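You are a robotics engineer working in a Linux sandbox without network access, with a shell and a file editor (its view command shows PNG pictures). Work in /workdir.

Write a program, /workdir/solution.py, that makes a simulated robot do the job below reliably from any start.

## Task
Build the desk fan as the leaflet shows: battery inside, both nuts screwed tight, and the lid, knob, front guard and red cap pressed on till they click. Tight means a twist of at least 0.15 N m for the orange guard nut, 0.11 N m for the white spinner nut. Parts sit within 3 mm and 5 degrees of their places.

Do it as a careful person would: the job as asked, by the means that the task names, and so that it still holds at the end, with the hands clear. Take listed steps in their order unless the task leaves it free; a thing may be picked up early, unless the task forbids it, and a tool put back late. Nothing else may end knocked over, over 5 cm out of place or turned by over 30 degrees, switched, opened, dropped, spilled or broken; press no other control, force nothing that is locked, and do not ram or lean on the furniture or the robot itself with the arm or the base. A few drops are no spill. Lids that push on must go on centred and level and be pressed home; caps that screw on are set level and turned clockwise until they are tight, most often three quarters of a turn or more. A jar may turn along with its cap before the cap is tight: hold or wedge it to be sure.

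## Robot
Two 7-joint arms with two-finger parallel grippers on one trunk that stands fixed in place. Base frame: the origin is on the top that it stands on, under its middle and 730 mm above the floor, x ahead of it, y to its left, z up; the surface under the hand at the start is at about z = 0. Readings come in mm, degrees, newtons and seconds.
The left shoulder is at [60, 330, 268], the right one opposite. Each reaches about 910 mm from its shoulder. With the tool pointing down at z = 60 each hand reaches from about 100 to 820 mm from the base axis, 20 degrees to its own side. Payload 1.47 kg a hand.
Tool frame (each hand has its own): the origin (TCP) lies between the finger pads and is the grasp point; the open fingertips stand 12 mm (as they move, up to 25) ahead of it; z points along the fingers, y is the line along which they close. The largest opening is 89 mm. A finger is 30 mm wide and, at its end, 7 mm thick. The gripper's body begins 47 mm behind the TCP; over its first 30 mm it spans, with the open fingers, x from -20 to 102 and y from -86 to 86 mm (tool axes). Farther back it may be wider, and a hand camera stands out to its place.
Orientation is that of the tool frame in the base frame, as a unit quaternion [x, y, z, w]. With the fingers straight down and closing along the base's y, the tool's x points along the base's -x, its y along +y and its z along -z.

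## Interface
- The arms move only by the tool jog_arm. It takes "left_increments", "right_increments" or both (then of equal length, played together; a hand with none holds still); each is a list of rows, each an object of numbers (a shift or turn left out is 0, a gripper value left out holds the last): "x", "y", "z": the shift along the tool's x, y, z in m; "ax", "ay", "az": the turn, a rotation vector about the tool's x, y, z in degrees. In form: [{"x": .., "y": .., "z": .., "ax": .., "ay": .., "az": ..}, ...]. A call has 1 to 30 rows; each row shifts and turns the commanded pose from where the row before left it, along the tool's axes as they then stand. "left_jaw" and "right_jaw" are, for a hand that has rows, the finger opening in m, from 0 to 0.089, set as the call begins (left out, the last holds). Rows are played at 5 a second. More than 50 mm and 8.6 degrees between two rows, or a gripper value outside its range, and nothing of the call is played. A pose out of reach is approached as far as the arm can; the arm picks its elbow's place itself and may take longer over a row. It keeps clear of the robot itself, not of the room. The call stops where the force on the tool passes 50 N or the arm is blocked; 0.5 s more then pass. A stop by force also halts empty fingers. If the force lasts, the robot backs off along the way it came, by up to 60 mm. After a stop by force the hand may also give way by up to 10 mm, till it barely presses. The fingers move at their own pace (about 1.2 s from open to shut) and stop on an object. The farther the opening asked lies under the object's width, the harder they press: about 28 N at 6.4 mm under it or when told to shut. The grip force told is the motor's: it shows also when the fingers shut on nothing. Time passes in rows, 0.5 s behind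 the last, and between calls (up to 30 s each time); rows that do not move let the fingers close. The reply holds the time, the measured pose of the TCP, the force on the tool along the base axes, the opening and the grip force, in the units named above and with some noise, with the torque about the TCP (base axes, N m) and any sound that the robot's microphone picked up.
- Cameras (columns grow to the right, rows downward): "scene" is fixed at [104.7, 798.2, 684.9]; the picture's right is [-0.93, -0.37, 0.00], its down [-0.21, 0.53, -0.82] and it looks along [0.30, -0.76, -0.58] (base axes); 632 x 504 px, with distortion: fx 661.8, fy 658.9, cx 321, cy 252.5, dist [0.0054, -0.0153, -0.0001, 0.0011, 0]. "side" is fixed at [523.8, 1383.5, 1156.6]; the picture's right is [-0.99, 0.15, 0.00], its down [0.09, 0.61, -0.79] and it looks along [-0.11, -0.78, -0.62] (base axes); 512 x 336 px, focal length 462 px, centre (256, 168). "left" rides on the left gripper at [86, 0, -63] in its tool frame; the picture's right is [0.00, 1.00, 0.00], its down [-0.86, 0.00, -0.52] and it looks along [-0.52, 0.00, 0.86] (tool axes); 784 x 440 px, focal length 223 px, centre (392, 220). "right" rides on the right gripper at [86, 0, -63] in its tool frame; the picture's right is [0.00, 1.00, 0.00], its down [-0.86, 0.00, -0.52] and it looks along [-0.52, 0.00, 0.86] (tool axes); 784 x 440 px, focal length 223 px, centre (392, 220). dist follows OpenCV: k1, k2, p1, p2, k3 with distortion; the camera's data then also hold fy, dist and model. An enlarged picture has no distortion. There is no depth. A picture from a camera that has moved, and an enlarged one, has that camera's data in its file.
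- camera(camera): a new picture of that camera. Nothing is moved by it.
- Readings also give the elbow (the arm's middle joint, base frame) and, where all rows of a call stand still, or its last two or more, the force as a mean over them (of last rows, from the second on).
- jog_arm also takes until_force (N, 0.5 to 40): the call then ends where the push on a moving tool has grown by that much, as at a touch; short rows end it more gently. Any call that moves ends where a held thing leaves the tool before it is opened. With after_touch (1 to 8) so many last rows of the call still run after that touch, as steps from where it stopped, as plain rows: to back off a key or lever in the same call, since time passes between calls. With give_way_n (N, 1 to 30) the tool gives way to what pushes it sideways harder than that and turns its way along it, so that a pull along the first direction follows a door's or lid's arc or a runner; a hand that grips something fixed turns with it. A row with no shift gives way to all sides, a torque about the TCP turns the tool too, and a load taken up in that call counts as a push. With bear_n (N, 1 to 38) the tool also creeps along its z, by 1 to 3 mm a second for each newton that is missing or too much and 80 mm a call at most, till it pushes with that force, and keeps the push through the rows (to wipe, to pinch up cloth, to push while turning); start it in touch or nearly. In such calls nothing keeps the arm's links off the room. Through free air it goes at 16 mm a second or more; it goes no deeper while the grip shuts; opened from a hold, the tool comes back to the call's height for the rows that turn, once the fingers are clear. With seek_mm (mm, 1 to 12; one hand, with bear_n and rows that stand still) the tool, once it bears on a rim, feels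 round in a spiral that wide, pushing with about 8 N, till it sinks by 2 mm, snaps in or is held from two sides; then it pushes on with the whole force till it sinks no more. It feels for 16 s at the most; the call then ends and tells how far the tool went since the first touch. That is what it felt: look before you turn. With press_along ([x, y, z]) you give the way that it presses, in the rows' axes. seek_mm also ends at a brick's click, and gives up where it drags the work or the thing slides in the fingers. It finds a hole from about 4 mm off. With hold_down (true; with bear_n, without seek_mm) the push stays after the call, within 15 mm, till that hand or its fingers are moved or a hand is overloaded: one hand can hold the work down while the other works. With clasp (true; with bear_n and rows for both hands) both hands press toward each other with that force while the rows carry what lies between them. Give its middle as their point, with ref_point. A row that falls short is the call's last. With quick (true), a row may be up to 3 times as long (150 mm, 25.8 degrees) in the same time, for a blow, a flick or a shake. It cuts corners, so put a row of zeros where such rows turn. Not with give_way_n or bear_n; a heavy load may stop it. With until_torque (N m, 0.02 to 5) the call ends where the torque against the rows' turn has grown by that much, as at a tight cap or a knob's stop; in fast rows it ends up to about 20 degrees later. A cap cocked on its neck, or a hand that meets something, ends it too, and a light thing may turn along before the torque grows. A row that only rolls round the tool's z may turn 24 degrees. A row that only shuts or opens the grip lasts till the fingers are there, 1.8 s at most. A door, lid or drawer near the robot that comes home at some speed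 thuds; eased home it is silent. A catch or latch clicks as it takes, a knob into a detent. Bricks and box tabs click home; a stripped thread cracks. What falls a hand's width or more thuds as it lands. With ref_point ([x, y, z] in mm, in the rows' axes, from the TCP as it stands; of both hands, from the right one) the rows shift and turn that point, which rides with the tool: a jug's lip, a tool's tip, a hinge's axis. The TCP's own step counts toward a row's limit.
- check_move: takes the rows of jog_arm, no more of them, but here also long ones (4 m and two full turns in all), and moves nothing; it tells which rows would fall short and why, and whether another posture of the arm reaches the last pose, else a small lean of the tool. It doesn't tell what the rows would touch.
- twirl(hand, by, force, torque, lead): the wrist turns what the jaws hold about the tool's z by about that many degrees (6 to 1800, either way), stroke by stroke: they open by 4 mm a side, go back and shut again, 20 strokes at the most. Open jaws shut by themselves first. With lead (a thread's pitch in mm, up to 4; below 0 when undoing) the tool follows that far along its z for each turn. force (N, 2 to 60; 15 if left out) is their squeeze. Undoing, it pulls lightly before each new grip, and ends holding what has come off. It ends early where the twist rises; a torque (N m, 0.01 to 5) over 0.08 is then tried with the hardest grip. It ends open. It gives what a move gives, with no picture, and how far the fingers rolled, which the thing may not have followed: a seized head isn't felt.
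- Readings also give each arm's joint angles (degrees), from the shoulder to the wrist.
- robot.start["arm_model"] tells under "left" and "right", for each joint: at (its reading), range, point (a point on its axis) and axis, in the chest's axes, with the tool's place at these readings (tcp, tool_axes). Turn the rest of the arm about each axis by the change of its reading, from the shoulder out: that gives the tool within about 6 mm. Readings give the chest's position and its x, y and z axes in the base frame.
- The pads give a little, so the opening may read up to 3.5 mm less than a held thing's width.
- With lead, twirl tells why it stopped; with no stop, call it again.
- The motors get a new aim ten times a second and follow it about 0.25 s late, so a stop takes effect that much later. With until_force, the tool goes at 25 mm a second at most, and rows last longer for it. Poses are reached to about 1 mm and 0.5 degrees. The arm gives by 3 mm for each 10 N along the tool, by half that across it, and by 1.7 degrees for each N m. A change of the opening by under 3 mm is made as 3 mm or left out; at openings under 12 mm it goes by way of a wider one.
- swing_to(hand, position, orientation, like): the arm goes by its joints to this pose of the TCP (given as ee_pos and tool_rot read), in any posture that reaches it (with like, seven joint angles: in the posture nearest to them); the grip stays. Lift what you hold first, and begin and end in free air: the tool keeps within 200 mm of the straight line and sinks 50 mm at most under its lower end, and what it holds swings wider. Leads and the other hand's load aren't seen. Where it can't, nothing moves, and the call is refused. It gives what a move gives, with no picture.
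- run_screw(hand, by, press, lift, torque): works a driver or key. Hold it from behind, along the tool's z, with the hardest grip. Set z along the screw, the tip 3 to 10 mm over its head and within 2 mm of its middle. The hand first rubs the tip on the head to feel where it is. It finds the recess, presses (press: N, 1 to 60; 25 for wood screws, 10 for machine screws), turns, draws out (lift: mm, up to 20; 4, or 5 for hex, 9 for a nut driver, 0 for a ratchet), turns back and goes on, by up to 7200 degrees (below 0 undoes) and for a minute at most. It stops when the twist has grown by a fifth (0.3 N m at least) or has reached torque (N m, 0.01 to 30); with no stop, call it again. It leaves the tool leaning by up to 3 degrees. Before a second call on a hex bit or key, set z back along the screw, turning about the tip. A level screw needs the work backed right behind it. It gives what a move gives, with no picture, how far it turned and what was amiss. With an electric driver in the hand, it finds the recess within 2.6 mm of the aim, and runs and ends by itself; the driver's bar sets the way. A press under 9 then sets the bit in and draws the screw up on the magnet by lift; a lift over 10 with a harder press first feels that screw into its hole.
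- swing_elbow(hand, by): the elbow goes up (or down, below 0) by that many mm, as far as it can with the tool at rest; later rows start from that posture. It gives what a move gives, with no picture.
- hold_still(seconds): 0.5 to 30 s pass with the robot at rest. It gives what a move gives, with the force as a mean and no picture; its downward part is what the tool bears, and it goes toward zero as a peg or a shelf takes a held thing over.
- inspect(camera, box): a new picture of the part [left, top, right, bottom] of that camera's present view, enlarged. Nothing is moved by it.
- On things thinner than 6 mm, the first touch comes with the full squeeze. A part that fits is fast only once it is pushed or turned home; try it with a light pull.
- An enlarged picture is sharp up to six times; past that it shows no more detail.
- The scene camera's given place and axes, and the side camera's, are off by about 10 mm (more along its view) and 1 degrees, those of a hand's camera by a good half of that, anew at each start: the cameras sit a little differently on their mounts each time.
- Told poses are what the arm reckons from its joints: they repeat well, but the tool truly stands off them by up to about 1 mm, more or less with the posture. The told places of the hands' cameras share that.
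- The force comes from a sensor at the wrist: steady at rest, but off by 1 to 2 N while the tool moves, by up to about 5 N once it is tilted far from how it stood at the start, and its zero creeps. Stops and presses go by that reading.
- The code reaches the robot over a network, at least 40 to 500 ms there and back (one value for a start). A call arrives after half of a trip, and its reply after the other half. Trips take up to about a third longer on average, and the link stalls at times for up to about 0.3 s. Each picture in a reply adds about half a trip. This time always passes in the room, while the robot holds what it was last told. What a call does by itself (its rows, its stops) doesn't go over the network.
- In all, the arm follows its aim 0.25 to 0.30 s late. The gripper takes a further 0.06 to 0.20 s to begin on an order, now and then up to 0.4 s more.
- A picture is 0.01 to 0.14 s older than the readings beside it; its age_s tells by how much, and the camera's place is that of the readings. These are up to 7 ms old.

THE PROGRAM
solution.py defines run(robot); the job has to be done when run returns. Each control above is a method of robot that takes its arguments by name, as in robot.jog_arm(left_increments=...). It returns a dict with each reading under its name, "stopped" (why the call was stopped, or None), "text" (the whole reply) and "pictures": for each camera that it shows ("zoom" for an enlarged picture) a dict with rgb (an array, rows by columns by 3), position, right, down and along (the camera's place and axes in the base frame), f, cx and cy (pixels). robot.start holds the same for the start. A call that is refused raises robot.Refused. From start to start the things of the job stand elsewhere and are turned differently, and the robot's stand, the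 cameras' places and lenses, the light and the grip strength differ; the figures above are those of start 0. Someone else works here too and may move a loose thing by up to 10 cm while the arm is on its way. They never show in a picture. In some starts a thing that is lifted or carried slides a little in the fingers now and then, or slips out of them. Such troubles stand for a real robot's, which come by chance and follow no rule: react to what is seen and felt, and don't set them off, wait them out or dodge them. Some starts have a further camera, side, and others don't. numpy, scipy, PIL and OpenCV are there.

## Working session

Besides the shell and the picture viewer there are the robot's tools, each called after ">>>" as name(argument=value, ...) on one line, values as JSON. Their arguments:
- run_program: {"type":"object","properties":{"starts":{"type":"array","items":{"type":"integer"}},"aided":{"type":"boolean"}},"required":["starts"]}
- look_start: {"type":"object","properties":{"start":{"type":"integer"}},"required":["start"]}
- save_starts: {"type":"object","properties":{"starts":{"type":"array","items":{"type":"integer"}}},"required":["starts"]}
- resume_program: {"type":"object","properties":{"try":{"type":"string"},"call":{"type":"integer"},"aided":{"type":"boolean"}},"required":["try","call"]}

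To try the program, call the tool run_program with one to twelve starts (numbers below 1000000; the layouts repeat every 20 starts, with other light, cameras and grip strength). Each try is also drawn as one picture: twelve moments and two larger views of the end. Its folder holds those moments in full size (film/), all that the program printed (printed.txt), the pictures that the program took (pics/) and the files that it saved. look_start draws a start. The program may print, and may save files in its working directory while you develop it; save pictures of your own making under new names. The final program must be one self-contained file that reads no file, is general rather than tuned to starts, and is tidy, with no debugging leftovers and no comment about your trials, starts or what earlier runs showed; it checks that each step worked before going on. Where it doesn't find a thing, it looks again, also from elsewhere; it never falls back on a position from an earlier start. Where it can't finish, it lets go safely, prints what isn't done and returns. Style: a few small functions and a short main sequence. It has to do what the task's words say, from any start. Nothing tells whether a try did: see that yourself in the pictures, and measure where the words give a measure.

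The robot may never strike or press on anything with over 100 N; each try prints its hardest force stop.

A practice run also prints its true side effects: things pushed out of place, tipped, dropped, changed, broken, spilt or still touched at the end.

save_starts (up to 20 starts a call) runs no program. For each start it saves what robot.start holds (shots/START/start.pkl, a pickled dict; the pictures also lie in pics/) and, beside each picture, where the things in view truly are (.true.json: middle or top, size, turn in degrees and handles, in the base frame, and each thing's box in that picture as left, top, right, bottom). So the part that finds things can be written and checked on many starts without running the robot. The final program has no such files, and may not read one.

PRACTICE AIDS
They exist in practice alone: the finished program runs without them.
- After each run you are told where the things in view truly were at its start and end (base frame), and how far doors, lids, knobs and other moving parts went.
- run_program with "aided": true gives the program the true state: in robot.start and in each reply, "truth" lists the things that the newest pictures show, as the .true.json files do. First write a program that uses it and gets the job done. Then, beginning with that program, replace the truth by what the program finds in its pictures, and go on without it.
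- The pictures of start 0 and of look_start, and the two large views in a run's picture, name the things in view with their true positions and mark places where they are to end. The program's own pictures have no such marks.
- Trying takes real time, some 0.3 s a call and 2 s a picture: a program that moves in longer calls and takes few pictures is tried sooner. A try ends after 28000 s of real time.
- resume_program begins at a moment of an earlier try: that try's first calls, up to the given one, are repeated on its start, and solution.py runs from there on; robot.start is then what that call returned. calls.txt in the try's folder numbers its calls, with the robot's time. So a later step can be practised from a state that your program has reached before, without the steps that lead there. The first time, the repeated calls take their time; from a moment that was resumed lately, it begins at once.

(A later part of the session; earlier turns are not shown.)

```bash
cd /workdir && cat src/e_work.py
```

```text
# ---------------------------------------------------------------- the work

# The ways in which a part may have moved, the likelier first: as it lies, and in the tool's axes as it is held.
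LYING = FLAT, LEVEL, FREE = [(6, 6, 0, 0, 0, 6), (6, 6, 6, 0, 0, 6), (6, 6, 6, 8, 8, 6)]
HELD = [(0, 3, 0, 0, 0, 3), (0, 3, 6, 0, 0, 3), LEVEL, FREE]
# Where the hand looks from (x and y from the base, and turn), and where it looks (height, half depth and half width).
LOOKOUTS = [(0, 0, 0), (0, 200, 0), (15, 200, 180), (15, 0, 180), (0, -120, 0), (15, -120, 180)]
SEARCHES = [(TRAY_Z, 200, 480), (40, 200, 480), (105, 170, 170), (150, 170, 170), (190, 170, 170), (0, 320, 680)]
# The tray's rim and the plane in front of the leaflet's stand, as seen from the base.
SURROUNDINGS = np.r_[rect(300, 760, 4, at=(30, 0), n=80, trim=0)[:, 0], [(215, y, 100) for y in range(-500, 600, 10)]]


class Unfinished(Exception):
    """The job cannot go on."""


def around(radius, n):
    return [frame((radius * np.cos(a), radius * np.sin(a), 0)) for a in np.arange(n) * 4 * np.pi / n]


def best_fit(view, part, guesses, slack, reach=4.):
    return max((fit([view], part, guess, slack, reach)[:2] for guess in guesses), key=lambda found: found[1], default=(None, 0))


def explain(view, part, guess, holder=None):
    """The least change to a pose that explains a picture, and how well the picture can be explained at all."""
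    fits = []
    for reach in (4, 10):
        fits += [(rank, *fit([view], part, raised(guess, -sunk), slack, reach, holder)[:2])
                 for rank, slack in enumerate(LYING if holder is None else HELD) for sunk in ((0, 4, 8) if rank == 1 else (0,))]
        fits = [found for found in fits if found[1][2, 3] > TRAY_Z - 9]
        best = max((found[2] for found in fits), default=0)
        if best > .85:
            break
    return min(fits, key=lambda found: (found[2] < best - .15, found[0], -found[2]), default=(0, guess))[1], best


def identify(view, part, guess):
    """The first of a part's postures that explains a picture about as well as any, and its pose."""
    guess = upright(explain(view, part, guess)[0])
    fits = [(lying, *best_fit(view, lying, [guess @ frame(yaw=yaw) for yaw in range(0, lying.period or 1, 20)], LEVEL, 6))
            for lying in POSTURES[part]]
    return next(found[:2] for found in fits if found[2] > max(other[2] for other in fits) - .1)


def glimpse_base(view, middle, half):
    """The base as a camera sees it whose place is only roughly known."""
    guesses = [guess for z in (-12, TRAY_Z, 20) for guess in spot(view, BASE, middle, half, z, count=1)]
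    pose, matched = best_fit(view, BASE, guesses, (5, 5, 15, 0, 0, 3), 8)
    return pose if matched > .4 else None


class Bench:
    """The two hands, and what is known of the fan and its parts."""

    def __init__(self, robot):
        self.hands = [Hand(robot, 'left'), Hand(robot, 'right')]
        self.hand, self.held = self.hands[1], None
        self.base, self.places, self.homes, self.fitted = frame((330, 0, TRAY_Z)), {}, {}, []

    def use(self, hand):
        if hand is not self.hand:
            self.hand.park()
        self.hand = hand

    def turn_to(self, part):
        """Use the nearer arm, unless the part lies right at its foot."""
        distance = lambda hand: norm(self.places[part.name][:2, 3] - hand.shoulder)
        self.use(min(self.hands, key=lambda hand: (distance(hand) < 135, distance(hand))))

    def seat(self, part):
        return self.base @ frame(part.seat[:3], part.seat[3])

    def seated(self, part, above):
        pose = self.places[part.name]
        error = (pose - self.seat(part))[:3, 3]
        return norm(error[:2]) < 6 and -4 < error[2] + part.radius * np.radians(tilt_of(pose)) < above + 3

    # Finding things

    def lookouts(self):
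        for x, y, yaw in LOOKOUTS:
            self.hand.travel(tool(self.base[:3, 3] + (x, y * self.hand.sign, 285), yaw))
            yield self.hand.look()

    def calibrate(self, base):
        """See the base from all sides, from far and near, to learn how the camera truly sits on the hand."""
        hand, views, rough = self.hand, [], []
        for x, y, z, yaw in ((-15, 70, 270, 0), (-15, -70, 270, 0), (-60, 0, 160, 90), (15, -70, 270, 180), (15, 70, 270, 180), (-60, 0, 160, 270)):
            hand.travel(tool((base[0, 3] + x, base[1, 3] + y * hand.sign, z), yaw * hand.sign))
            views.append(hand.look(BASE, base, 35))
            if z == TRAVEL_Z:
                rough.append((glimpse_base(views[-1], base[:2, 3], 45), views[-1].camera[:3, :3]))
                if rough[-1][0] is None:
                    return False
        base = np.mean([seen for seen, _ in rough], 0)
        base = frame([*base[:2, 3], TRAY_Z], yaw_of(base))
        shift = frame(np.mean([(base - seen)[:3, 3] @ axes for seen, axes in rough], 0))
        for view in views:
            view.camera = view.camera @ shift
        base, matched, nudge = fit(views, BASE, base, FLAT, camera_slack=(5, 5, 5, 1, 1, 1))
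        if matched > .6:
            self.base, hand.mount = base, hand.mount @ shift @ nudge
        return matched > .6

    def survey(self):
        for hand in self.hands:
            self.use(hand)
            glimpses = (glimpse_base(view, (350, 0), (130, 400)) for view in self.lookouts())
            if not any(self.calibrate(base) for base in glimpses if base is not None):
                raise Unfinished('the base was not found')
        for part in PARTS:
            self.find(part)
        self.homes = dict(self.places)

    def measure(self, part, guess, holder=None):
        """A part's pose in a new picture."""
        if part is BATTERY and norm((guess - self.seat(part))[:3, 3]) < 12:
            part = SUNK_BATTERY
        pose, matched = explain(self.hand.look(part, guess), part, guess, holder)
        if matched < .65:
            raise Setback(f'the {part.name} is not where it was expected')
        self.places[part.name] = pose
        return pose

    def examine(self, part, guess):
        """Make sure of a part near a guess, and tell its posture. Off the tray, a second picture from aside gives its height."""
        hand = self.hand
        if part in POSTURES:
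            part, guess = identify(hand.look(part, guess, 15), part, guess)
        pose = self.measure(part, guess)
        if pose[2, 3] > TRAY_Z + 8:
            hand.rise()
            first = hand.look(part, pose)
            hand.move(frame((0, np.copysign(60, pose[1, 3] - hand.xyz[1]), 0)) @ hand.pose)
            self.places[part.name], matched, _ = fit([first, hand.look(part, pose, 25)], part, pose, FREE, 10)
            if matched < .6:
                raise Setback(f'this is not the {part.name}')
        return part

    def find(self, part):
        """Look for a part where it was last, then on the tray, on top of the fan and on the table. Returns its posture."""
        if part.name in self.places:
            with suppress(Setback):
                return self.examine(part, upright(self.places[part.name]))
        for view in self.lookouts():
            for z, depth, width in SEARCHES:
                for guess in spot(view, part, self.base[:2, 3] + (200 - depth, 0), (depth, width), z):
                    with suppress(Setback):
                        return self.examine(part, guess)
        raise Unfinished(f'the {part.name} was not found')

    def sight(self, anchor):
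        """Correct the fan's place by one of its parts."""
        seat = self.seat(anchor)
        pose, matched = best_fit(self.hand.look(anchor, seat, 18), anchor, [shift @ seat for shift in around(0, 1) + around(7, 7)], FLAT)
        if matched < .38:
            for guess in spot(self.hand.look(), anchor, seat[:2, 3], 130, seat[2, 3], count=1):
                pose, matched = best_fit(self.hand.look(anchor, guess), anchor, [guess, guess @ frame(yaw=180)], FLAT)
        if matched < .38:
            raise Setback(f'the {anchor.name} is not where it was expected')
        self.base = pose if anchor.name == 'base' else frame((pose - seat)[:3, 3]) @ self.base

    # Picking up and putting down

    def obstacles(self, but):
        things = [(part, self.seat(part) if part is BASE or part in self.fitted else self.places[part.name])
                  for part in [BASE] + PARTS if part.name != but.name]
        return np.concatenate([apply(self.base, SURROUNDINGS), *(ring(65, 200, at=hand.shoulder)[:, 0] for hand in self.hands),
                               *(apply(pose, np.concatenate([*part.edges, *part.bulk])[:, 0]) for part, pose in things)])

    def merit(self, part, pose, obstacles):
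        room = clearance(pose, part.width + 14, obstacles)
        return 3 * min(room, 3) + min(room, 15) + min(room, 40) / 10 - self.hand.strain(pose)

    def best_grasp(self, part, leans=(0, -8, 8, -15, 15, -24, 24)):
        """The pose of the tool in the part's frame that leaves the most room, there and at the seat."""
        obstacles, place = self.obstacles(part), self.places[part.name]
        grasps = [frame(yaw=yaw + part.turn) @ pinch(part, (0, side, part.tips + max(15 * np.sin(np.radians(abs(lean))) - 1.5, 0)), lean)
                  for lean in leans for yaw in range(0, 360, part.period or 15) for side in {part.offset, -part.offset}]
        seats = [self.seat(part) @ frame(yaw=yaw) for yaw in range(0, 360, part.period or 90)]
        return max(grasps, key=lambda grasp: self.merit(part, place @ grasp, obstacles)
                   + max(self.merit(part, seat @ grasp, obstacles) for seat in seats) / (2 if part.period else 5))

    def reach_for(self, part, grasp):
        """Bring the open fingers round a part, checking its place on the way."""
        hand, planned = self.hand, self.places[part.name]
        place = self.measure(part, planned)
        if norm((place - planned)[:3, 3]) > 8:
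            raise Setback(f'the {part.name} has moved')
        hand.align(backed(place @ grasp, part.height - part.tips + 8))
        if hand.feel(place @ grasp):
            raise Setback(f'the fingers met something beside the {part.name}')
        if norm((self.measure(part, place) - place)[:3, 3]) > 3:
            raise Setback(f'the {part.name} has moved')

    def pick(self, part):
        hand, grasp = self.hand, self.best_grasp(part)
        hand.travel(backed(self.places[part.name] @ grasp, 45), jaw=part.width + 14)
        self.reach_for(part, grasp)
        place = self.places[part.name]
        if place[2, 3] < TRAY_Z + 3:
            self.homes[part.name] = upright(place)
        hand.take(part)
        if hand.move(backed(hand.pose, 30), step=5, until_force=4.5):
            hand.feel(place @ grasp)
            raise Setback(f'the {part.name} is caught')
        self.held = inv(backed(hand.pose, -30)) @ place
        self.check_hold(part)

    def check_hold(self, part):
        hand = self.hand
        if not hand.holds(part):
            raise Setback(f'the {part.name} slipped out of the fingers')
        pose = self.measure(part, hand.pose @ self.held, hand.pose)
        self.held = inv(hand.pose) @ pose

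    def let_go(self, part):
        hand, self.held = self.hand, None
        hand.grip(max(hand.width, part.width + part.slack))
        if hand.xyz[2] < TRAVEL_Z - 25:
            hand.move(backed(hand.pose, 25), step=10, settle=0)
            hand.move(backed(hand.pose, 20), jaw=part.width + 14)

    def put_down(self, part):
        """Set what the hand may still hold on the part's place on the tray, and draw back."""
        if self.held is not None:
            self.places[part.name] = home = self.homes[part.name]
            if self.hand.width > max(part.width - 8, 2):
                self.hand.travel(raised(home @ inv(self.held), 25))
                self.hand.feel(raised(home @ inv(self.held), -4))
        self.let_go(part)

    def make_room(self):
        """If the fingers cannot get at the battery's sides, take it by its ends and set it aside."""
        obstacles, place = self.obstacles(BATTERY), self.places[BATTERY.name]
        grasp = self.best_grasp(BATTERY)
        room = lambda pose: clearance(pose @ grasp, BATTERY.width + 14, obstacles)
        if room(place) < 1 and not self.seated(BATTERY, 20):
            self.pick(ENDWISE_BATTERY)
            spots = [shift @ frame((*place[:2, 3], TRAY_Z), yaw_of(place)) for radius in (20, 35, 50) for shift in around(radius, 15)]
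            self.homes[BATTERY.name] = max(spots, key=lambda pose: min(room(pose), 10, clearance(pose @ inv(self.held), 84, obstacles)))
            self.put_down(ENDWISE_BATTERY)

    def free_spot(self, part):
        """A place on the table past the tray's end where the hand has room to lean towards and away from its shoulder."""
        hand, obstacles = self.hand, self.obstacles(part)
        grid = [(x, y * hand.sign, -TRAY_Z) for x in range(-70, 170, 20) for y in (460, 485, 510)]
        spots = [frame(xyz, hand.heading(frame(xyz)) + yaw) for xyz in apply(self.base, grid) for yaw in range(130, 231, 25)]
        return max(spots, key=lambda spot: sum(self.merit(part, spot @ pinch(part, (0, 0, 10), lean), obstacles) for lean in (-30, 0, 60)))

    def stand_up(self, part):
        """Carry a part that has fallen over to a free spot, and tip it there by quarter turns."""
        hand, spot = self.hand, self.free_spot(part)
        self.pick(part)
        self.homes[part.name] = spot @ frame(yaw=-yaw_of(inv(self.held) @ FINGERS_DOWN))
        self.put_down(part)
        for before, after in part.quarters:
            grasp = pinch(part, (after - 12, 0, 9.5), -30)
            tipped = spot @ frame((0, 0, after), tilt=(0, 90)) @ raised(grasp, -before)
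            hand.move(raised(spot @ grasp, 12))
            hand.feel(spot @ grasp)
            hand.take(part)
            hand.move(raised(spot @ grasp, 15))
            hand.move(raised(tipped, 15))
            hand.feel(raised(tipped, -2))
            hand.grip(part.width + 14)
        hand.move(spot @ pinch(part, (0, 0, 60), 0))
        hand.lift_elbow()

    # Fitting

    def set_on(self, part):
        """Lower the held part onto its seat; where it lands on a rim, lift it a little and try close by."""
        hand, obstacles = self.hand, self.obstacles(part)
        turn = max((frame(yaw=yaw) for yaw in range(0, 360, part.period or 15)),
                   key=lambda turn: self.merit(part, self.seat(part) @ turn @ inv(self.held), obstacles))
        goal = lambda above: raised(self.seat(part) @ turn @ inv(self.held), above)
        hand.travel(goal(TRAVEL_Z - goal(0)[2, 3]))
        self.check_hold(part)
        self.sight(part.onto)
        hand.move(goal(part.entry + 12))
        self.check_hold(part)
        above = part.entry
        for shift in around(0, 1) + around(.9, 5) + around(1.9, 7):
            hand.align(shift @ goal(above + 3), self.held[:3, 3])
            hand.feel(shift @ goal(part.lowest))
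            self.check_hold(part)
            if self.seated(part, part.rest):
                return
            pose = self.places[part.name]
            above = min(pose[2, 3] + part.radius * np.radians(tilt_of(pose)) - self.seat(part)[2, 3], part.entry + 2)
            hand.move(raised(hand.pose, above + 3 - (pose - self.seat(part))[2, 3]), step=5)
        raise Setback(f'the {part.name} did not go onto its seat')

    def press(self, part):
        """Press on the part's top with shut fingers."""
        hand = self.hand
        top = apply(self.places[part.name], (0, 0, part.height + fingertip(0)))
        obstacles = self.obstacles(part)
        top = max((tool(top, yaw) for yaw in range(0, 360, 15)), key=lambda pose: self.merit(part, pose, obstacles))
        hand.grip(0)
        (hand.move if norm((top - hand.pose)[:2, 3]) < 40 else hand.travel)(raised(top, 25))
        hand.align(raised(top, 8))
        hand.feel(raised(top, -6))
        hand.press()
        hand.move(raised(top, 30), jaw=part.width + 14)

    def tighten(self, part):
        hand, grasp = self.hand, self.best_grasp(part, leans=[0])
        above = raised(self.places[part.name] @ grasp, 45)
        (hand.move if norm((above - hand.pose)[:2, 3]) < 40 else hand.travel)(above, jaw=part.width + 14)
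        self.reach_for(part, grasp)
        for _ in range(4):
            stopped = hand.read(hand.call('twirl', hand=hand.side, by=1080, lead=1., torque=part.torque))['stopped']
            if stopped:
                break
        hand.move(raised(hand.pose, 45))
        self.measure(part, self.seat(part))
        if 'the torque asked for' not in (stopped or '') or not self.seated(part, 0):
            raise Setback(f'the {part.name} did not come tight')

    def place(self, part):
        self.turn_to(part)
        if part is BATTERY:
            self.make_room()
        self.pick(part)
        self.set_on(part)
        self.let_go(part)
        self.measure(part, upright(self.places[part.name]))
        if not self.seated(part, part.rest):
            raise Setback(f'the {part.name} does not sit right')

    def recover(self, part):
        """Free the hand, find out anew where the part and its neighbours are, and stand it up if it has fallen over."""
        self.put_down(part)
        self.hand.lift_elbow()
        lying = self.find(part)
        for loose in PARTS[PARTS.index(part) + 1:]:
            if norm((self.places[loose.name] - self.places[part.name])[:3, 3]) < loose.radius + part.radius + 50:
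                with suppress(Unfinished):
                    self.find(loose)
        if lying is not part:
            self.turn_to(part)
            self.stand_up(lying)
            if self.find(part) is not part:
                raise Setback(f'the {part.name} does not stand upright')
        if norm((self.places[part.name] - self.seat(part))[:2, 3]) < 20:
            self.hand.rise()
            self.sight(BASE if part in (BATTERY, LID) else SHUT_BASE)

    def build(self, part):
        heard = lambda: sum(hand.clicks for hand in self.hands)
        before = heard()
        clicked = lambda: part.clicks and heard() > before
        for attempt in range(8):
            try:
                if attempt:
                    self.recover(part)
                if not self.seated(part, part.rest):
                    self.place(part)
                if part.torque:
                    self.tighten(part)
                if part.clicks and not clicked():
                    self.press(part)
                if clicked() or not part.clicks:
                    return
            except Setback:
                if clicked():
                    return self.let_go(part)
        self.put_down(part)
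        raise Unfinished(f'the {part.name} could not be fitted')


def run(robot):
    bench = Bench(robot)
    try:
        bench.survey()
        for part in PARTS:
            bench.build(part)
            bench.fitted.append(part)
    except (Unfinished, Setback) as why:
        print(f'Not done: {", ".join(part.name for part in PARTS if part not in bench.fitted)}, because {why}.')
    with suppress(Setback):
        bench.hand.park()
```

```bash
cd /workdir && cat src/z_debug.py src/y_inject.py build.sh sm.sh rl.sh dev.py; ls runs | tail -20
```

```text
# ================================================================ DEBUG (not in the final build)
import pickle, time as _time
np.set_printoptions(precision=2, suppress=True, linewidth=220)
_LOG = open('log.txt', 'w')
_N = {'call': 0, 'pic': 0, 'clock': 0}
def log(*a):
    print(f"[{_N['call']:3d} {_N['clock']:5.0f}s]", *a, file=_LOG, flush=True)
def ps(T):
    r = Rotation.from_matrix((T @ inv(frame(yaw=yaw_of(T))))[:3, :3]).as_rotvec(degrees=True)
    return f"{T[:3, 3]} yaw {yaw_of(T):.1f} tilt {r[:2]}"
class _Robot:
    def __init__(s, r): s._r = r; s.start = r.start; s.Refused = r.Refused
    def __getattr__(s, name):
        f = getattr(s._r, name)
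        def call(**k):
            _N['call'] += 1
            try: rep = f(**k)
            except s._r.Refused as e:
                log('REFUSED', name, e); raise
            if 'clock' in rep:
                _N['clock'] = rep['clock']
                side = k.get('hand') or ('left' if 'left_increments' in k else 'right')
                std = ('clock', 'left_', 'right_', 'chest', 'left joints', 'right joints')
                extra = [l for l in rep['text'].split('\n') if not l.startswith(std) and l != rep['stopped']]
                opts = {a: (round(b, 4) if isinstance(b, float) else b) for a, b in k.items() if 'increments' not in a}
                T = np.eye(4); T[:3, :3] = Rotation.from_quat(rep[side + '_tool_rot']).as_matrix()
                log(name[:5], side[0], opts or '', '->', rep[side + '_ee_pos'], f"y{yaw_of(T @ FINGERS_DOWN):.1f} t{tilt_of(T @ FINGERS_DOWN):.1f} j {[round(rep[side + '_joint angles'][i]) for i in (1, 3, 6)]} el {[round(e) for e in rep[side + '_elbow']]}", 'w', rep[side + '_grip_width'], rep[side + '_grip_force'],
                    'F', rep[side + '_wrist_force'], 'M', rep[side + '_torque'], (rep['stopped'] or '').replace('the force on the tool changed by as much as was asked', 'TOUCH').split('; the commanded')[0], extra or '')
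            if rep.get('truth'): _N['truth'] = rep['truth']
            return rep
        return call
_NOTES = []
def note(v, part, guess, pose, q, kind, **more):
    im = np.ascontiguousarray(v.rgb[:, :, ::-1].astype(np.uint8))
    pts, target, across, found = trace(v, part, pose, .7, np.eye(4))
    if len(pts):
        uv, sc = v.project(apply(pose, pts))
        ok = found & (abs(((uv - target) * across).sum(1) / sc) < .5)
        for (u, w), o in zip(uv, ok): cv2.circle(im, (int(u * 8), int(w * 8)), 12, (0, 255, 0) if o else (255, 0, 255), -1, cv2.LINE_AA, 3)
    name = part.name
    cv2.imwrite(f"c{_N['call']:03d}_{name.replace(' ', '')}.jpg", im, [cv2.IMWRITE_JPEG_QUALITY, 80])
    key = {'red cap': 'red centre', 'base': 'fan base', 'battery': 'battery pack', 'lid': 'battery lid'}.get(name, name)
    tr = [(t['centre'], t['yaw'], t['tilt']) for t in _N.get('truth', []) if key in t['name']]
    log("  ", kind, name, len(part.quarters) or '', ps(pose), f'q {q:.2f}', 'moved', pose[:3, 3] - guess[:3, 3], *(['T', *tr[0]] if tr else []))
    _NOTES.append(dict(call=_N['call'], kind=kind, part=name, quarters=len(part.quarters), sunk=part is SUNK_BATTERY, shut=part is SHUT_BASE, guess=guess, pose=pose, q=q, truth=tr[0] if tr else None, **more))
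    pickle.dump(_NOTES, open('notes.pkl', 'wb'))
def _after(owner, name):
    def deco(hook):
        old = owner[name] if isinstance(owner, dict) else getattr(owner, name)
        def new(*a, **k):
            r = old(*a, **k); hook(r, *a, **k); return r
        owner.__setitem__(name, new) if isinstance(owner, dict) else setattr(owner, name, new)
    return deco
_CAMS = {}
@_after(Hand, 'look')
def _(v, self, *a, **k):
    _CAMS[_N['call']] = (self.side, v.camera, self.pose.copy(), self.width)
    pickle.dump(_CAMS, open('cams.pkl', 'wb'))
@_after(globals(), 'explain')
def _(r, v, part, guess, holder=None): note(v, part, guess, r[0], r[1], 'fit' if holder is None else 'held')
@_after(globals(), 'best_fit')
def _(r, v, part, guesses, slack, reach=4.):
    if slack is FLAT: note(v, part, guesses[0], r[0], r[1], 'sight')
    if slack is LEVEL: log('   posture', part.name, len(part.quarters), ps(r[0]), f'q {r[1]:.2f}')
@_after(globals(), 'fit')
def _(r, views, part, *a, **k):
    if len(views) > 1: log('confirm' if len(views) == 2 else 'calibrated', part.name, ps(r[0]), f'q {r[1]:.2f}')
@_after(Bench, 'seated')
def _(r, b, part, above): log('seat', (b.places[part.name] - b.seat(part))[:3, 3], round(tilt_of(b.places[part.name]), 1))
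@_after(Bench, 'best_grasp')
def _(g, b, part, **k): log('grasp', ps(b.places[part.name] @ g @ FINGERS_DOWN), 'room', round(clearance(b.places[part.name] @ g, part.width + 14, b.obstacles(part)), 1))
@_after(Bench, 'find')
def _(r, b, part): log('FOUND', part.name, len(r.quarters), ps(b.places[part.name]))
@_after(Bench, 'stand_up')
def _(r, b, part): log('RIGHTED', part.name, len(part.quarters))
def _setback(self, why): log('setback', why); _N['why'] = why
Setback.__init__ = _setback
_STATE = None
def checkpoint(b, recovering=False):
    st = dict(base=b.base, places=b.places, homes=b.homes, fitted=[p.name for p in b.fitted], active=b.hands.index(b.hand), held=b.held, recovering=recovering,
              hands=[(h.told_mount, h.mount, {k: (v if k != 'rgb' else v.shape) for k, v in h.lens.items() if k in ('rgb', 'f', 'cx', 'cy')}) for h in b.hands], call=_N['call'])
    pickle.dump(st, open(f"state_{_N['call']}.pkl", 'wb'))
    log('CHECKPOINT', _N['call'])
_init, _survey, _build, _recover = Bench.__init__, Bench.survey, Bench.build, Bench.recover
def _init2(b, robot):
    if not _STATE: return _init(b, robot)
    import base64
    st = pickle.loads(base64.b64decode(_STATE))
    b.hands = []
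    rep = robot._r.hold_still(seconds=.5); _N['call'] = st['call'] + 1
    for side, (told, mount, lens) in zip(('left', 'right'), st['hands']):
        h = Hand.__new__(Hand); h.robot, h.side, h.sign, h.clicks = robot, side, 1 if side == 'left' else -1, 0
        h.shoulder = SHOULDER * (1, h.sign); h.read(rep); h.told_mount, h.mount, h.lens = told, mount, dict(lens, rgb=np.zeros(lens['rgb'], np.uint8)); b.hands.append(h)
    b.base, b.hand, b.held = st['base'], b.hands[st['active']], st.get('held')
    b.places, b.homes, _N['recovering'] = st['places'], st['homes'], st.get('recovering')
    b.fitted = [p for p in PARTS if p.name in st.get('fitted', [])]
def _build2(b, part):
    if part in b.fitted: return
    checkpoint(b); log('=====', part.name)
    if _N.pop('recovering', None):
        with suppress(Setback): _recover(b, part)
    _build(b, part)
def _recover2(b, part):
    log('SETBACK', _N.pop('why', 'no click')); checkpoint(b, True); _recover(b, part)
Bench.__init__, Bench.survey, Bench.build, Bench.recover = _init2, lambda b: _STATE or _survey(b), _build2, _recover2
_run = run
def run(robot):
    t = _time.time()
    try: _run(_Robot(robot))
    finally: log('END real', round(_time.time() - t))

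# ---- practice only: let each part fall once, somewhere on its way
import random
_INJ = {'done': set(), 'plan': None, 'rnd': None}
_set_on, _move = Bench.set_on, Hand.move
def _set_on2(b, part):
    rnd = _INJ['rnd'] = _INJ['rnd'] or random.Random(int(abs(b.base[0, 3]) * 1000) + SEED)
    if part.name not in _INJ['done'] and part in INJECT:
        _INJ['done'].add(part.name)
        _INJ['plan'] = [rnd.choice([0, 1, 1, 1, 1, 2, 2]), rnd.random(), part]
    try: _set_on(b, part)
    finally: _INJ['plan'] = None
def _move2(h, goal, *a, **k):
    plan = _INJ['plan']
    if not plan or norm(goal[:3, 3] - h.xyz) < 12: return _move(h, goal, *a, **k)
    plan[0] -= 1
    if plan[0] >= 0: return _move(h, goal, *a, **k)
    _INJ['plan'] = None
    s, part = plan[1], plan[2]
    turn = h.wrist(goal) - h.wrist(h.pose) + h.heading(goal) - h.heading(h.pose)
    def at(s):
        T = frame(yaw=turn * s) @ h0; T[:3, 3] = h0[:3, 3] * (1 - s) + goal[:3, 3] * s; return T
    h0 = h.pose.copy(); d = norm(goal[:3, 3] - h.xyz)
    _move(h, at(s), settle=0)
    log('INJECT', part.name, h.xyz, 'rel. seat', (h.pose - _INJ['bench'].seat(part))[:3, 3])
    with suppress(Setback): _move(h, at(min(s + 70 / d, 1)), jaw=part.width + 9)
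    h.grip(part.width + 9); h.width = 0
    raise Setback('injected drop')
def _set_on3(b, part): _INJ['bench'] = b; _set_on2(b, part)
Bench.set_on, Hand.move = _set_on3, _move2
INJECT, SEED = PARTS, 0
#!/bin/bash
# build.sh main [nodebug | state.pkl]
cd /workdir/src
cat a_geom.py b_parts.py c_vision.py d_hand.py $1 > ../solution.py
if [ "$2" != nodebug ]; then cat z_debug.py >> ../solution.py; fi
if [ -f "/workdir/$2" ]; then echo "_STATE = '$(base64 -w0 /workdir/$2)'" >> ../solution.py; fi
python3 -m py_compile ../solution.py; wc -l ../solution.py
#!/bin/bash
# sm.sh RUN : clicks, nuts, setbacks of each try
for d in /workdir/runs/$1_*; do
echo "== $(basename $d): clicks $(grep -c 'heard:.*snap' $d/log.txt) tight $(grep -c 'twirl.*torque asked' $d/log.txt) thuds $(grep -c 'thud' $d/log.txt) $(cat $d/printed.txt | head -3)"
awk '/=====/{p=1} p' $d/log.txt | grep -E "SETBACK|REFUSED|crack|RIGHT|INJECT|FOUND" | grep -v "injected drop" | sed -e 's/SETBACK //; s/; the comm.*//; s/tilt \[0. 0.\]//; s/ yaw [-0-9.]*//; s/  */ /g; s/ [0-9]*s\]/]/; s/\[[^]]*\] rel. seat//; s/\(\.[0-9]\)[0-9]/\1/g' | cut -c1-130
done
#!/bin/bash
# rl.sh RUN : compact full log
d=$(ls -d /workdir/runs/$1* | head -1)
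sed -e "s/jog_a //; s/left_jaw/jaw/; s/right_jaw/jaw/; s/stopped in row/row/; s/ (left hand)//; s/ (right hand)//; s/'//g; s/ M \[[^]]*\]//; s/  */ /g; s/tilt \[0. 0.\]//; s/{until_force: /{u/" $d/log.txt | grep -v -E "CHECKP" | awk -v n=${2:-0} -v m=${3:-9999} '{split(substr($0,2),a," "); c=a[1]+0; if (c>=n && c<=m) print}' | cut -c1-${4:-170}
import glob,json,pickle,sys,os
import numpy as np,cv2
src=''.join(open('/workdir/src/'+f).read() for f in ('a_geom.py','b_parts.py','c_vision.py','d_hand.py'))
import sys,types
exec(src,globals())
np.set_printoptions(precision=2, suppress=True, linewidth=200)
def rundir(r): return sorted(glob.glob(f'/workdir/runs/{r}*'))[0]
class load:
    """views by call number, read on demand"""
    def __init__(s,r):
        d=rundir(r); cams=pickle.load(open(d+'/cams.pkl','rb')); fs=sorted(glob.glob(d+'/pics/*_zoom.png'),key=lambda f:int(os.path.basename(f).split('_')[0]))
        fs=fs[len(fs)-len(cams):]
        s.d={c:(v,f) for (c,v),f in zip(sorted(cams.items()),fs)}
    def keys(s): return list(s.d)
    def __getitem__(s,c):
        (side,cam,pose,w),f=s.d[c]
        j=json.load(open(f[:-4]+'.json'))
        pic=dict(rgb=cv2.imread(f)[:,:,::-1],f=j['f'],cx=j['cx'],cy=j['cy'])
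        v=View(pic,cam); v.side,v.tool,v.width,v.file,v.pic=side,pose,w,f,pic
        return v
def ps(T):
    r = Rotation.from_matrix((T @ inv(frame(yaw=yaw_of(T))))[:3, :3]).as_rotvec(degrees=True)
    return f"{T[:3, 3]} yaw {yaw_of(T):.1f} tilt {r[:2]}"
def recal(V):
    """give the early views the calibrated mount"""
    last={v.side:inv(v.tool)@v.camera for v in V.values()}
    for v in V.values(): v.camera=v.tool@last[v.side]
    return V
def masked(v):
    import copy
    v=copy.copy(v); v.hidden=v.hidden*0
    for side in (1,-1):
        v.hide(apply(v.tool,[(x, side * (v.width / 2 + y), z) for x in (-16, 16) for y in (-1, 13) for z in (-40, fingertip(v.width) + 1)]))
    return v
import re
def fits(r,name):
    out=[]
    for l in open(rundir(r)+'/log.txt'):
        m=re.match(r'\[ *(\d+) +\d+s\] +fit f(\d+) '+name+r' \[(.*?)\] yaw (\S+) tilt \[(.*?)\] q (\S+) moved \[(.*?)\](?: T \[(.*?)\] (\S+))?',l)
        if m: out.append(dict(call=int(m[1]),f=int(m[2]),pose=frame(np.array(m[3].split(),float),float(m[4]),np.array(m[5].split(),float)),q=float(m[6]),moved=np.array(m[7].split(),float),T=m[8] and np.array(m[8].split(','),float),Ty=m[9] and float(m[9])))
    return out
def overlay(v,part,pose):
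    im=np.ascontiguousarray(v.rgb[:,:,::-1].astype(np.uint8))
    pts,target,across,found=trace(v,part,pose,.7,np.eye(4))
    if len(pts):
        uv,sc=v.project(apply(pose,pts))
        ok=found&(abs(((uv-target)*across).sum(1)/sc)<.5)
        for (u,w),o in zip(uv,ok): cv2.circle(im,(int(u*8),int(w*8)),12,(0,255,0) if o else (255,0,255),-1,cv2.LINE_AA,3)
    return im
exec(open('/workdir/mont.py').read())
def notes(r): return pickle.load(open(rundir(r)+'/notes.pkl','rb'))
def lines(r): return open(rundir(r)+'/log.txt').read().split('\n')
def gaps(r):
    out=[];cur=None
    for l in lines(r):
        if '=====' in l: cur=l.split('===== ')[1]
        m=re.match(r'\[ *(\d+) +\d+s\] gap (\S+)',l)
        if m: out.append((cur,int(m[1]),float(m[2])))
    return out
025_start32
025_start33
025_start34
025_start35
025_start36
025_start37
025_start38
025_start39
025_start41
025_start43
025_start46
025_start48
026_start22
027_start20
028_start22
029_start22
030_start20
030_start21
030_start23
030_start24
```

```bash
cd /workdir && ./sm.sh 030; for s in 20 21 23 24; do echo "--- $s"; grep -n "INJECT" runs/030_start$s/log.txt | cut -c1-150; done; ls runs/030_start20 runs/030_start20/pics | head -60
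```

```text
== 030_start20: clicks 0 tight 0 thuds 1 Not done: battery, lid, knob, rear guard, guard nut, blade, spinner nut, front guard, red cap, because the battery could not be fitted.
[ 88] INJECT battery  [124.4 108.3 255. ]
[ 96] FOUND battery 0 [399.5 82.0 7.2] tilt [-35.8 -1.3]
[ 97] FOUND rear guard 0 [417.3 231.1 5.5] 
[ 98] FOUND blade 0 [296.0 120.3 4. ] 
[102] the battery has moved
[112] FOUND battery 0 [399.4 82.2 7.1] tilt [-35.0 -1.4]
[113] FOUND rear guard 0 [417.0 231.1 5.5] 
[114] FOUND blade 0 [295.8 120.2 4. ] 
[118] the battery has moved
[128] FOUND battery 0 [398.9 81.7 8.1] tilt [-36.1 -1.2]
[129] FOUND rear guard 0 [417.2 231. 5.5] 
[130] FOUND blade 0 [295.9 120.1 4. ] 
[134] the battery has moved
[144] FOUND battery 0 [399.9 82.5 6.7] tilt [-35.4 -1.5]
[145] FOUND rear guard 0 [417.4 231.3 5.5] 
[146] FOUND blade 0 [296.1 120.4 4. ] 
[150] the battery has moved
[160] FOUND battery 0 [400.5 82.8 5.4] tilt [-34.8 -1.5]
[161] FOUND rear guard 0 [417.3 230.9 5.5] 
[162] FOUND blade 0 [296.0 120.2 4. ] 
[166] the battery has moved
[176] FOUND battery 0 [400.4 82.9 5.1] tilt [-34.9 -1.6 ]
[177] FOUND rear guard 0 [417.0 231.0 5.5] 
[178] FOUND blade 0 [295.8 120.1 4. ] 
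[182] the battery has moved
[192] FOUND battery 0 [399.7 82.2 6.5] tilt [-34.8 -1.6]
[193] FOUND rear guard 0 [417.1 230.8 5.5] 
[194] FOUND blade 0 [295.8 119.9 4. ] 
== 030_start21: clicks 0 tight 0 thuds 2 Not done: lid, knob, rear guard, guard nut, blade, spinner nut, front guard, red cap, because the lid could not be fitted.
[ 85] INJECT battery  [ 31.1 29.6 255.5 ]
[ 96] FOUND battery 0 [307.9 -52.6 37.8] tilt [-1.2 -1.2]
[ 97] FOUND blade 0 [292.6 68.2 4. ] 
[134] the fingers met something beside the lid
[143] FOUND lid 0 [ 292.0 -278.2 4. ] 
[145] FOUND knob 0 [ 261.1 -342.7 5.7] 
[146] FOUND guard nut 0 [ 371.3 -238.3 4. ] 
[147] FOUND front guard 0 [ 413.3 -385.7 4. ] 
[161] INJECT lid  [ -0.5 -0.2 138.5 ]
[209] FOUND lid 0 [ 259.0 -142.5 5.6] 
[212] the lid is not where it was expected
[227] FOUND lid 0 [561.2 35.5 13.2] tilt [0.1 2.4]
[230] stopped in row 13 (left hand): the force on the tool passed its limit at 50 N (the readings are from after the stop)
[234] stopped in row 3 (left hand): the arm was blocked (hand on something outside)
[392] FOUND lid 0 [263.0 -61.4 29.2] tilt [-0.6 1.4]
[393] FOUND blade 0 [292.7 67.8 4. ] 
[397] the lid is not where it was expected
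[406] FOUND lid 0 [265.2 -62.5 31.3] tilt [-2.9 5.6]
[407] FOUND blade 0 [294.2 66.5 4. ] 
[411] the lid is not where it was expected
[420] FOUND lid 0 [264.7 -62.4 29.9] tilt [-1.3 3.1 ]
[421] FOUND blade 0 [294.5 66.3 4. ] 
== 030_start23: clicks 2 tight 0 thuds 2 Not done: rear guard, guard nut, blade, spinner nut, front guard, red cap, because the rear guard was not found.
[ 88] INJECT battery  [114.5 100.0 255. ]
[ 96] FOUND battery 0 [390.8 119.2 4. ] 
[ 97] FOUND rear guard 0 [419.0 274.0 5.4] 
[ 98] FOUND blade 0 [298.0 162.7 4. ] 
[137] INJECT lid  [ -0.4 0.6 135.8 ]
[211] FOUND lid 0 [274.4 16.1 31.8] tilt [ 0.6 -0.8]
[212] FOUND blade 0 [299.6 162.9 4. ] 
[244] INJECT knob  [ 0.5 0.2 167.2 ]
[260] FOUND knob 2 [308.9 -50.5 37.8] tilt [ 0.9 -9.6]
[296] RIGHTED knob 2
[298] FOUND knob 0 [ 330.5 -516.8 0.6] 
[363] INJECT rear guard  [ 36.7 133.3 160.2 ]
== 030_start24: clicks 2 tight 0 thuds 4 Not done: rear guard, guard nut, blade, spinner nut, front guard, red cap, because the rear guard was not found.
[ 95] the battery is not where it was expected
[105] FOUND battery 0 [386.5 116.0 4. ] 
[106] FOUND rear guard 0 [366.6 279.8 4. ] 
[107] FOUND blade 0 [244.6 167.9 4. ] 
[123] INJECT battery  [ 25.4 14.3 255.9 ]
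[134] FOUND battery 0 [242.8 41.4 37.8] tilt [-0.9 -1.8]
[135] FOUND blade 0 [244.8 167.8 4. ] 
[172] stopped in row 7 (right hand): the held thing left the tool
[179] FOUND lid 0 [ 206.5 -166.5 5.5] tilt [-0.6 1.8]
[181] FOUND knob 0 [ 212.7 -241.2 5.0] 
[182] FOUND guard nut 0 [ 322.6 -136.6 4. ] 
[195] stopped in row 7 (right hand): the held thing left the tool
[198] FOUND lid 0 [ 215.1 -162.6 6.4] 
[200] FOUND knob 0 [ 212.7 -241.4 5.0] 
[201] FOUND guard nut 0 [ 322.8 -136.7 4. ] 
[202] FOUND front guard 0 [ 364.9 -283.6 4. ] 
[259] INJECT knob  [ 1.1 2.7 225.6 ]
[277] FOUND knob 2 [266.8 -44.5 36.1] tilt [-0.5 1.0]
[309] RIGHTED knob 2
[311] FOUND knob 0 [ 273.7 -510.2 0.5] 
[365] INJECT rear guard  [-65.4 -4.7 161. ]
--- 20
91:[ 88   147s] INJECT battery [395.8  79.7 268.5] rel. seat [124.42 108.34 255.  ]
--- 21
88:[ 85   142s] INJECT battery [300.9 -51.4 269. ] rel. seat [ 31.18  29.62 255.5 ]
190:[161   266s] INJECT lid [269.6 -81.4 172. ] rel. seat [ -0.51  -0.27 138.5 ]
--- 23
91:[ 88   199s] INJECT battery [390.  114.1 268.5] rel. seat [114.57 100.08 255.  ]
156:[137   316s] INJECT lid [275.1  15.1 169.3] rel. seat [ -0.47   0.64 135.8 ]
307:[244   510s] INJECT knob [276.9 -59.3 205.7] rel. seat [  0.53   0.22 167.2 ]
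450:[363   800s] INJECT rear guard [441.9 126.5 269.6] rel. seat [ 36.76 133.3  160.2 ]
--- 24
137:[123   223s] INJECT battery [246.3  34.3 269.4] rel. seat [ 25.49  14.35 255.9 ]
316:[259   448s] INJECT knob [222.5 -50.5 264.1] rel. seat [  1.18   2.73 225.6 ]
445:[365   654s] INJECT rear guard [284.8  -6.1 270.4] rel. seat [-65.45  -4.73 161.  ]
runs/030_start20:
c044_battery.jpg
c047_lid.jpg
c050_knob.jpg
c051_knob.jpg
c054_rearguard.jpg
c057_guardnut.jpg
c060_blade.jpg
c063_spinnernut.jpg
c064_spinnernut.jpg
c067_frontguard.jpg
c070_redcap.jpg
c071_redcap.jpg
c076_battery.jpg
c083_battery.jpg
c086_battery.jpg
c093_battery.jpg
c096_battery.jpg
c097_rearguard.jpg
c098_blade.jpg
c102_battery.jpg
c107_battery.jpg
c112_battery.jpg
c113_rearguard.jpg
c114_blade.jpg
c118_battery.jpg
c123_battery.jpg
c128_battery.jpg
c129_rearguard.jpg
c130_blade.jpg
c134_battery.jpg
c139_battery.jpg
c144_battery.jpg
c145_rearguard.jpg
c146_blade.jpg
c150_battery.jpg
c155_battery.jpg
c160_battery.jpg
c161_rearguard.jpg
c162_blade.jpg
c166_battery.jpg
c171_battery.jpg
c176_battery.jpg
c177_rearguard.jpg
c178_blade.jpg
c182_battery.jpg
c187_battery.jpg
c192_battery.jpg
c193_rearguard.jpg
c194_blade.jpg
c198_battery.jpg
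calls.txt
cams.pkl
film
film.png
log.txt
notes.pkl
pics
printed.txt
solution.py
```

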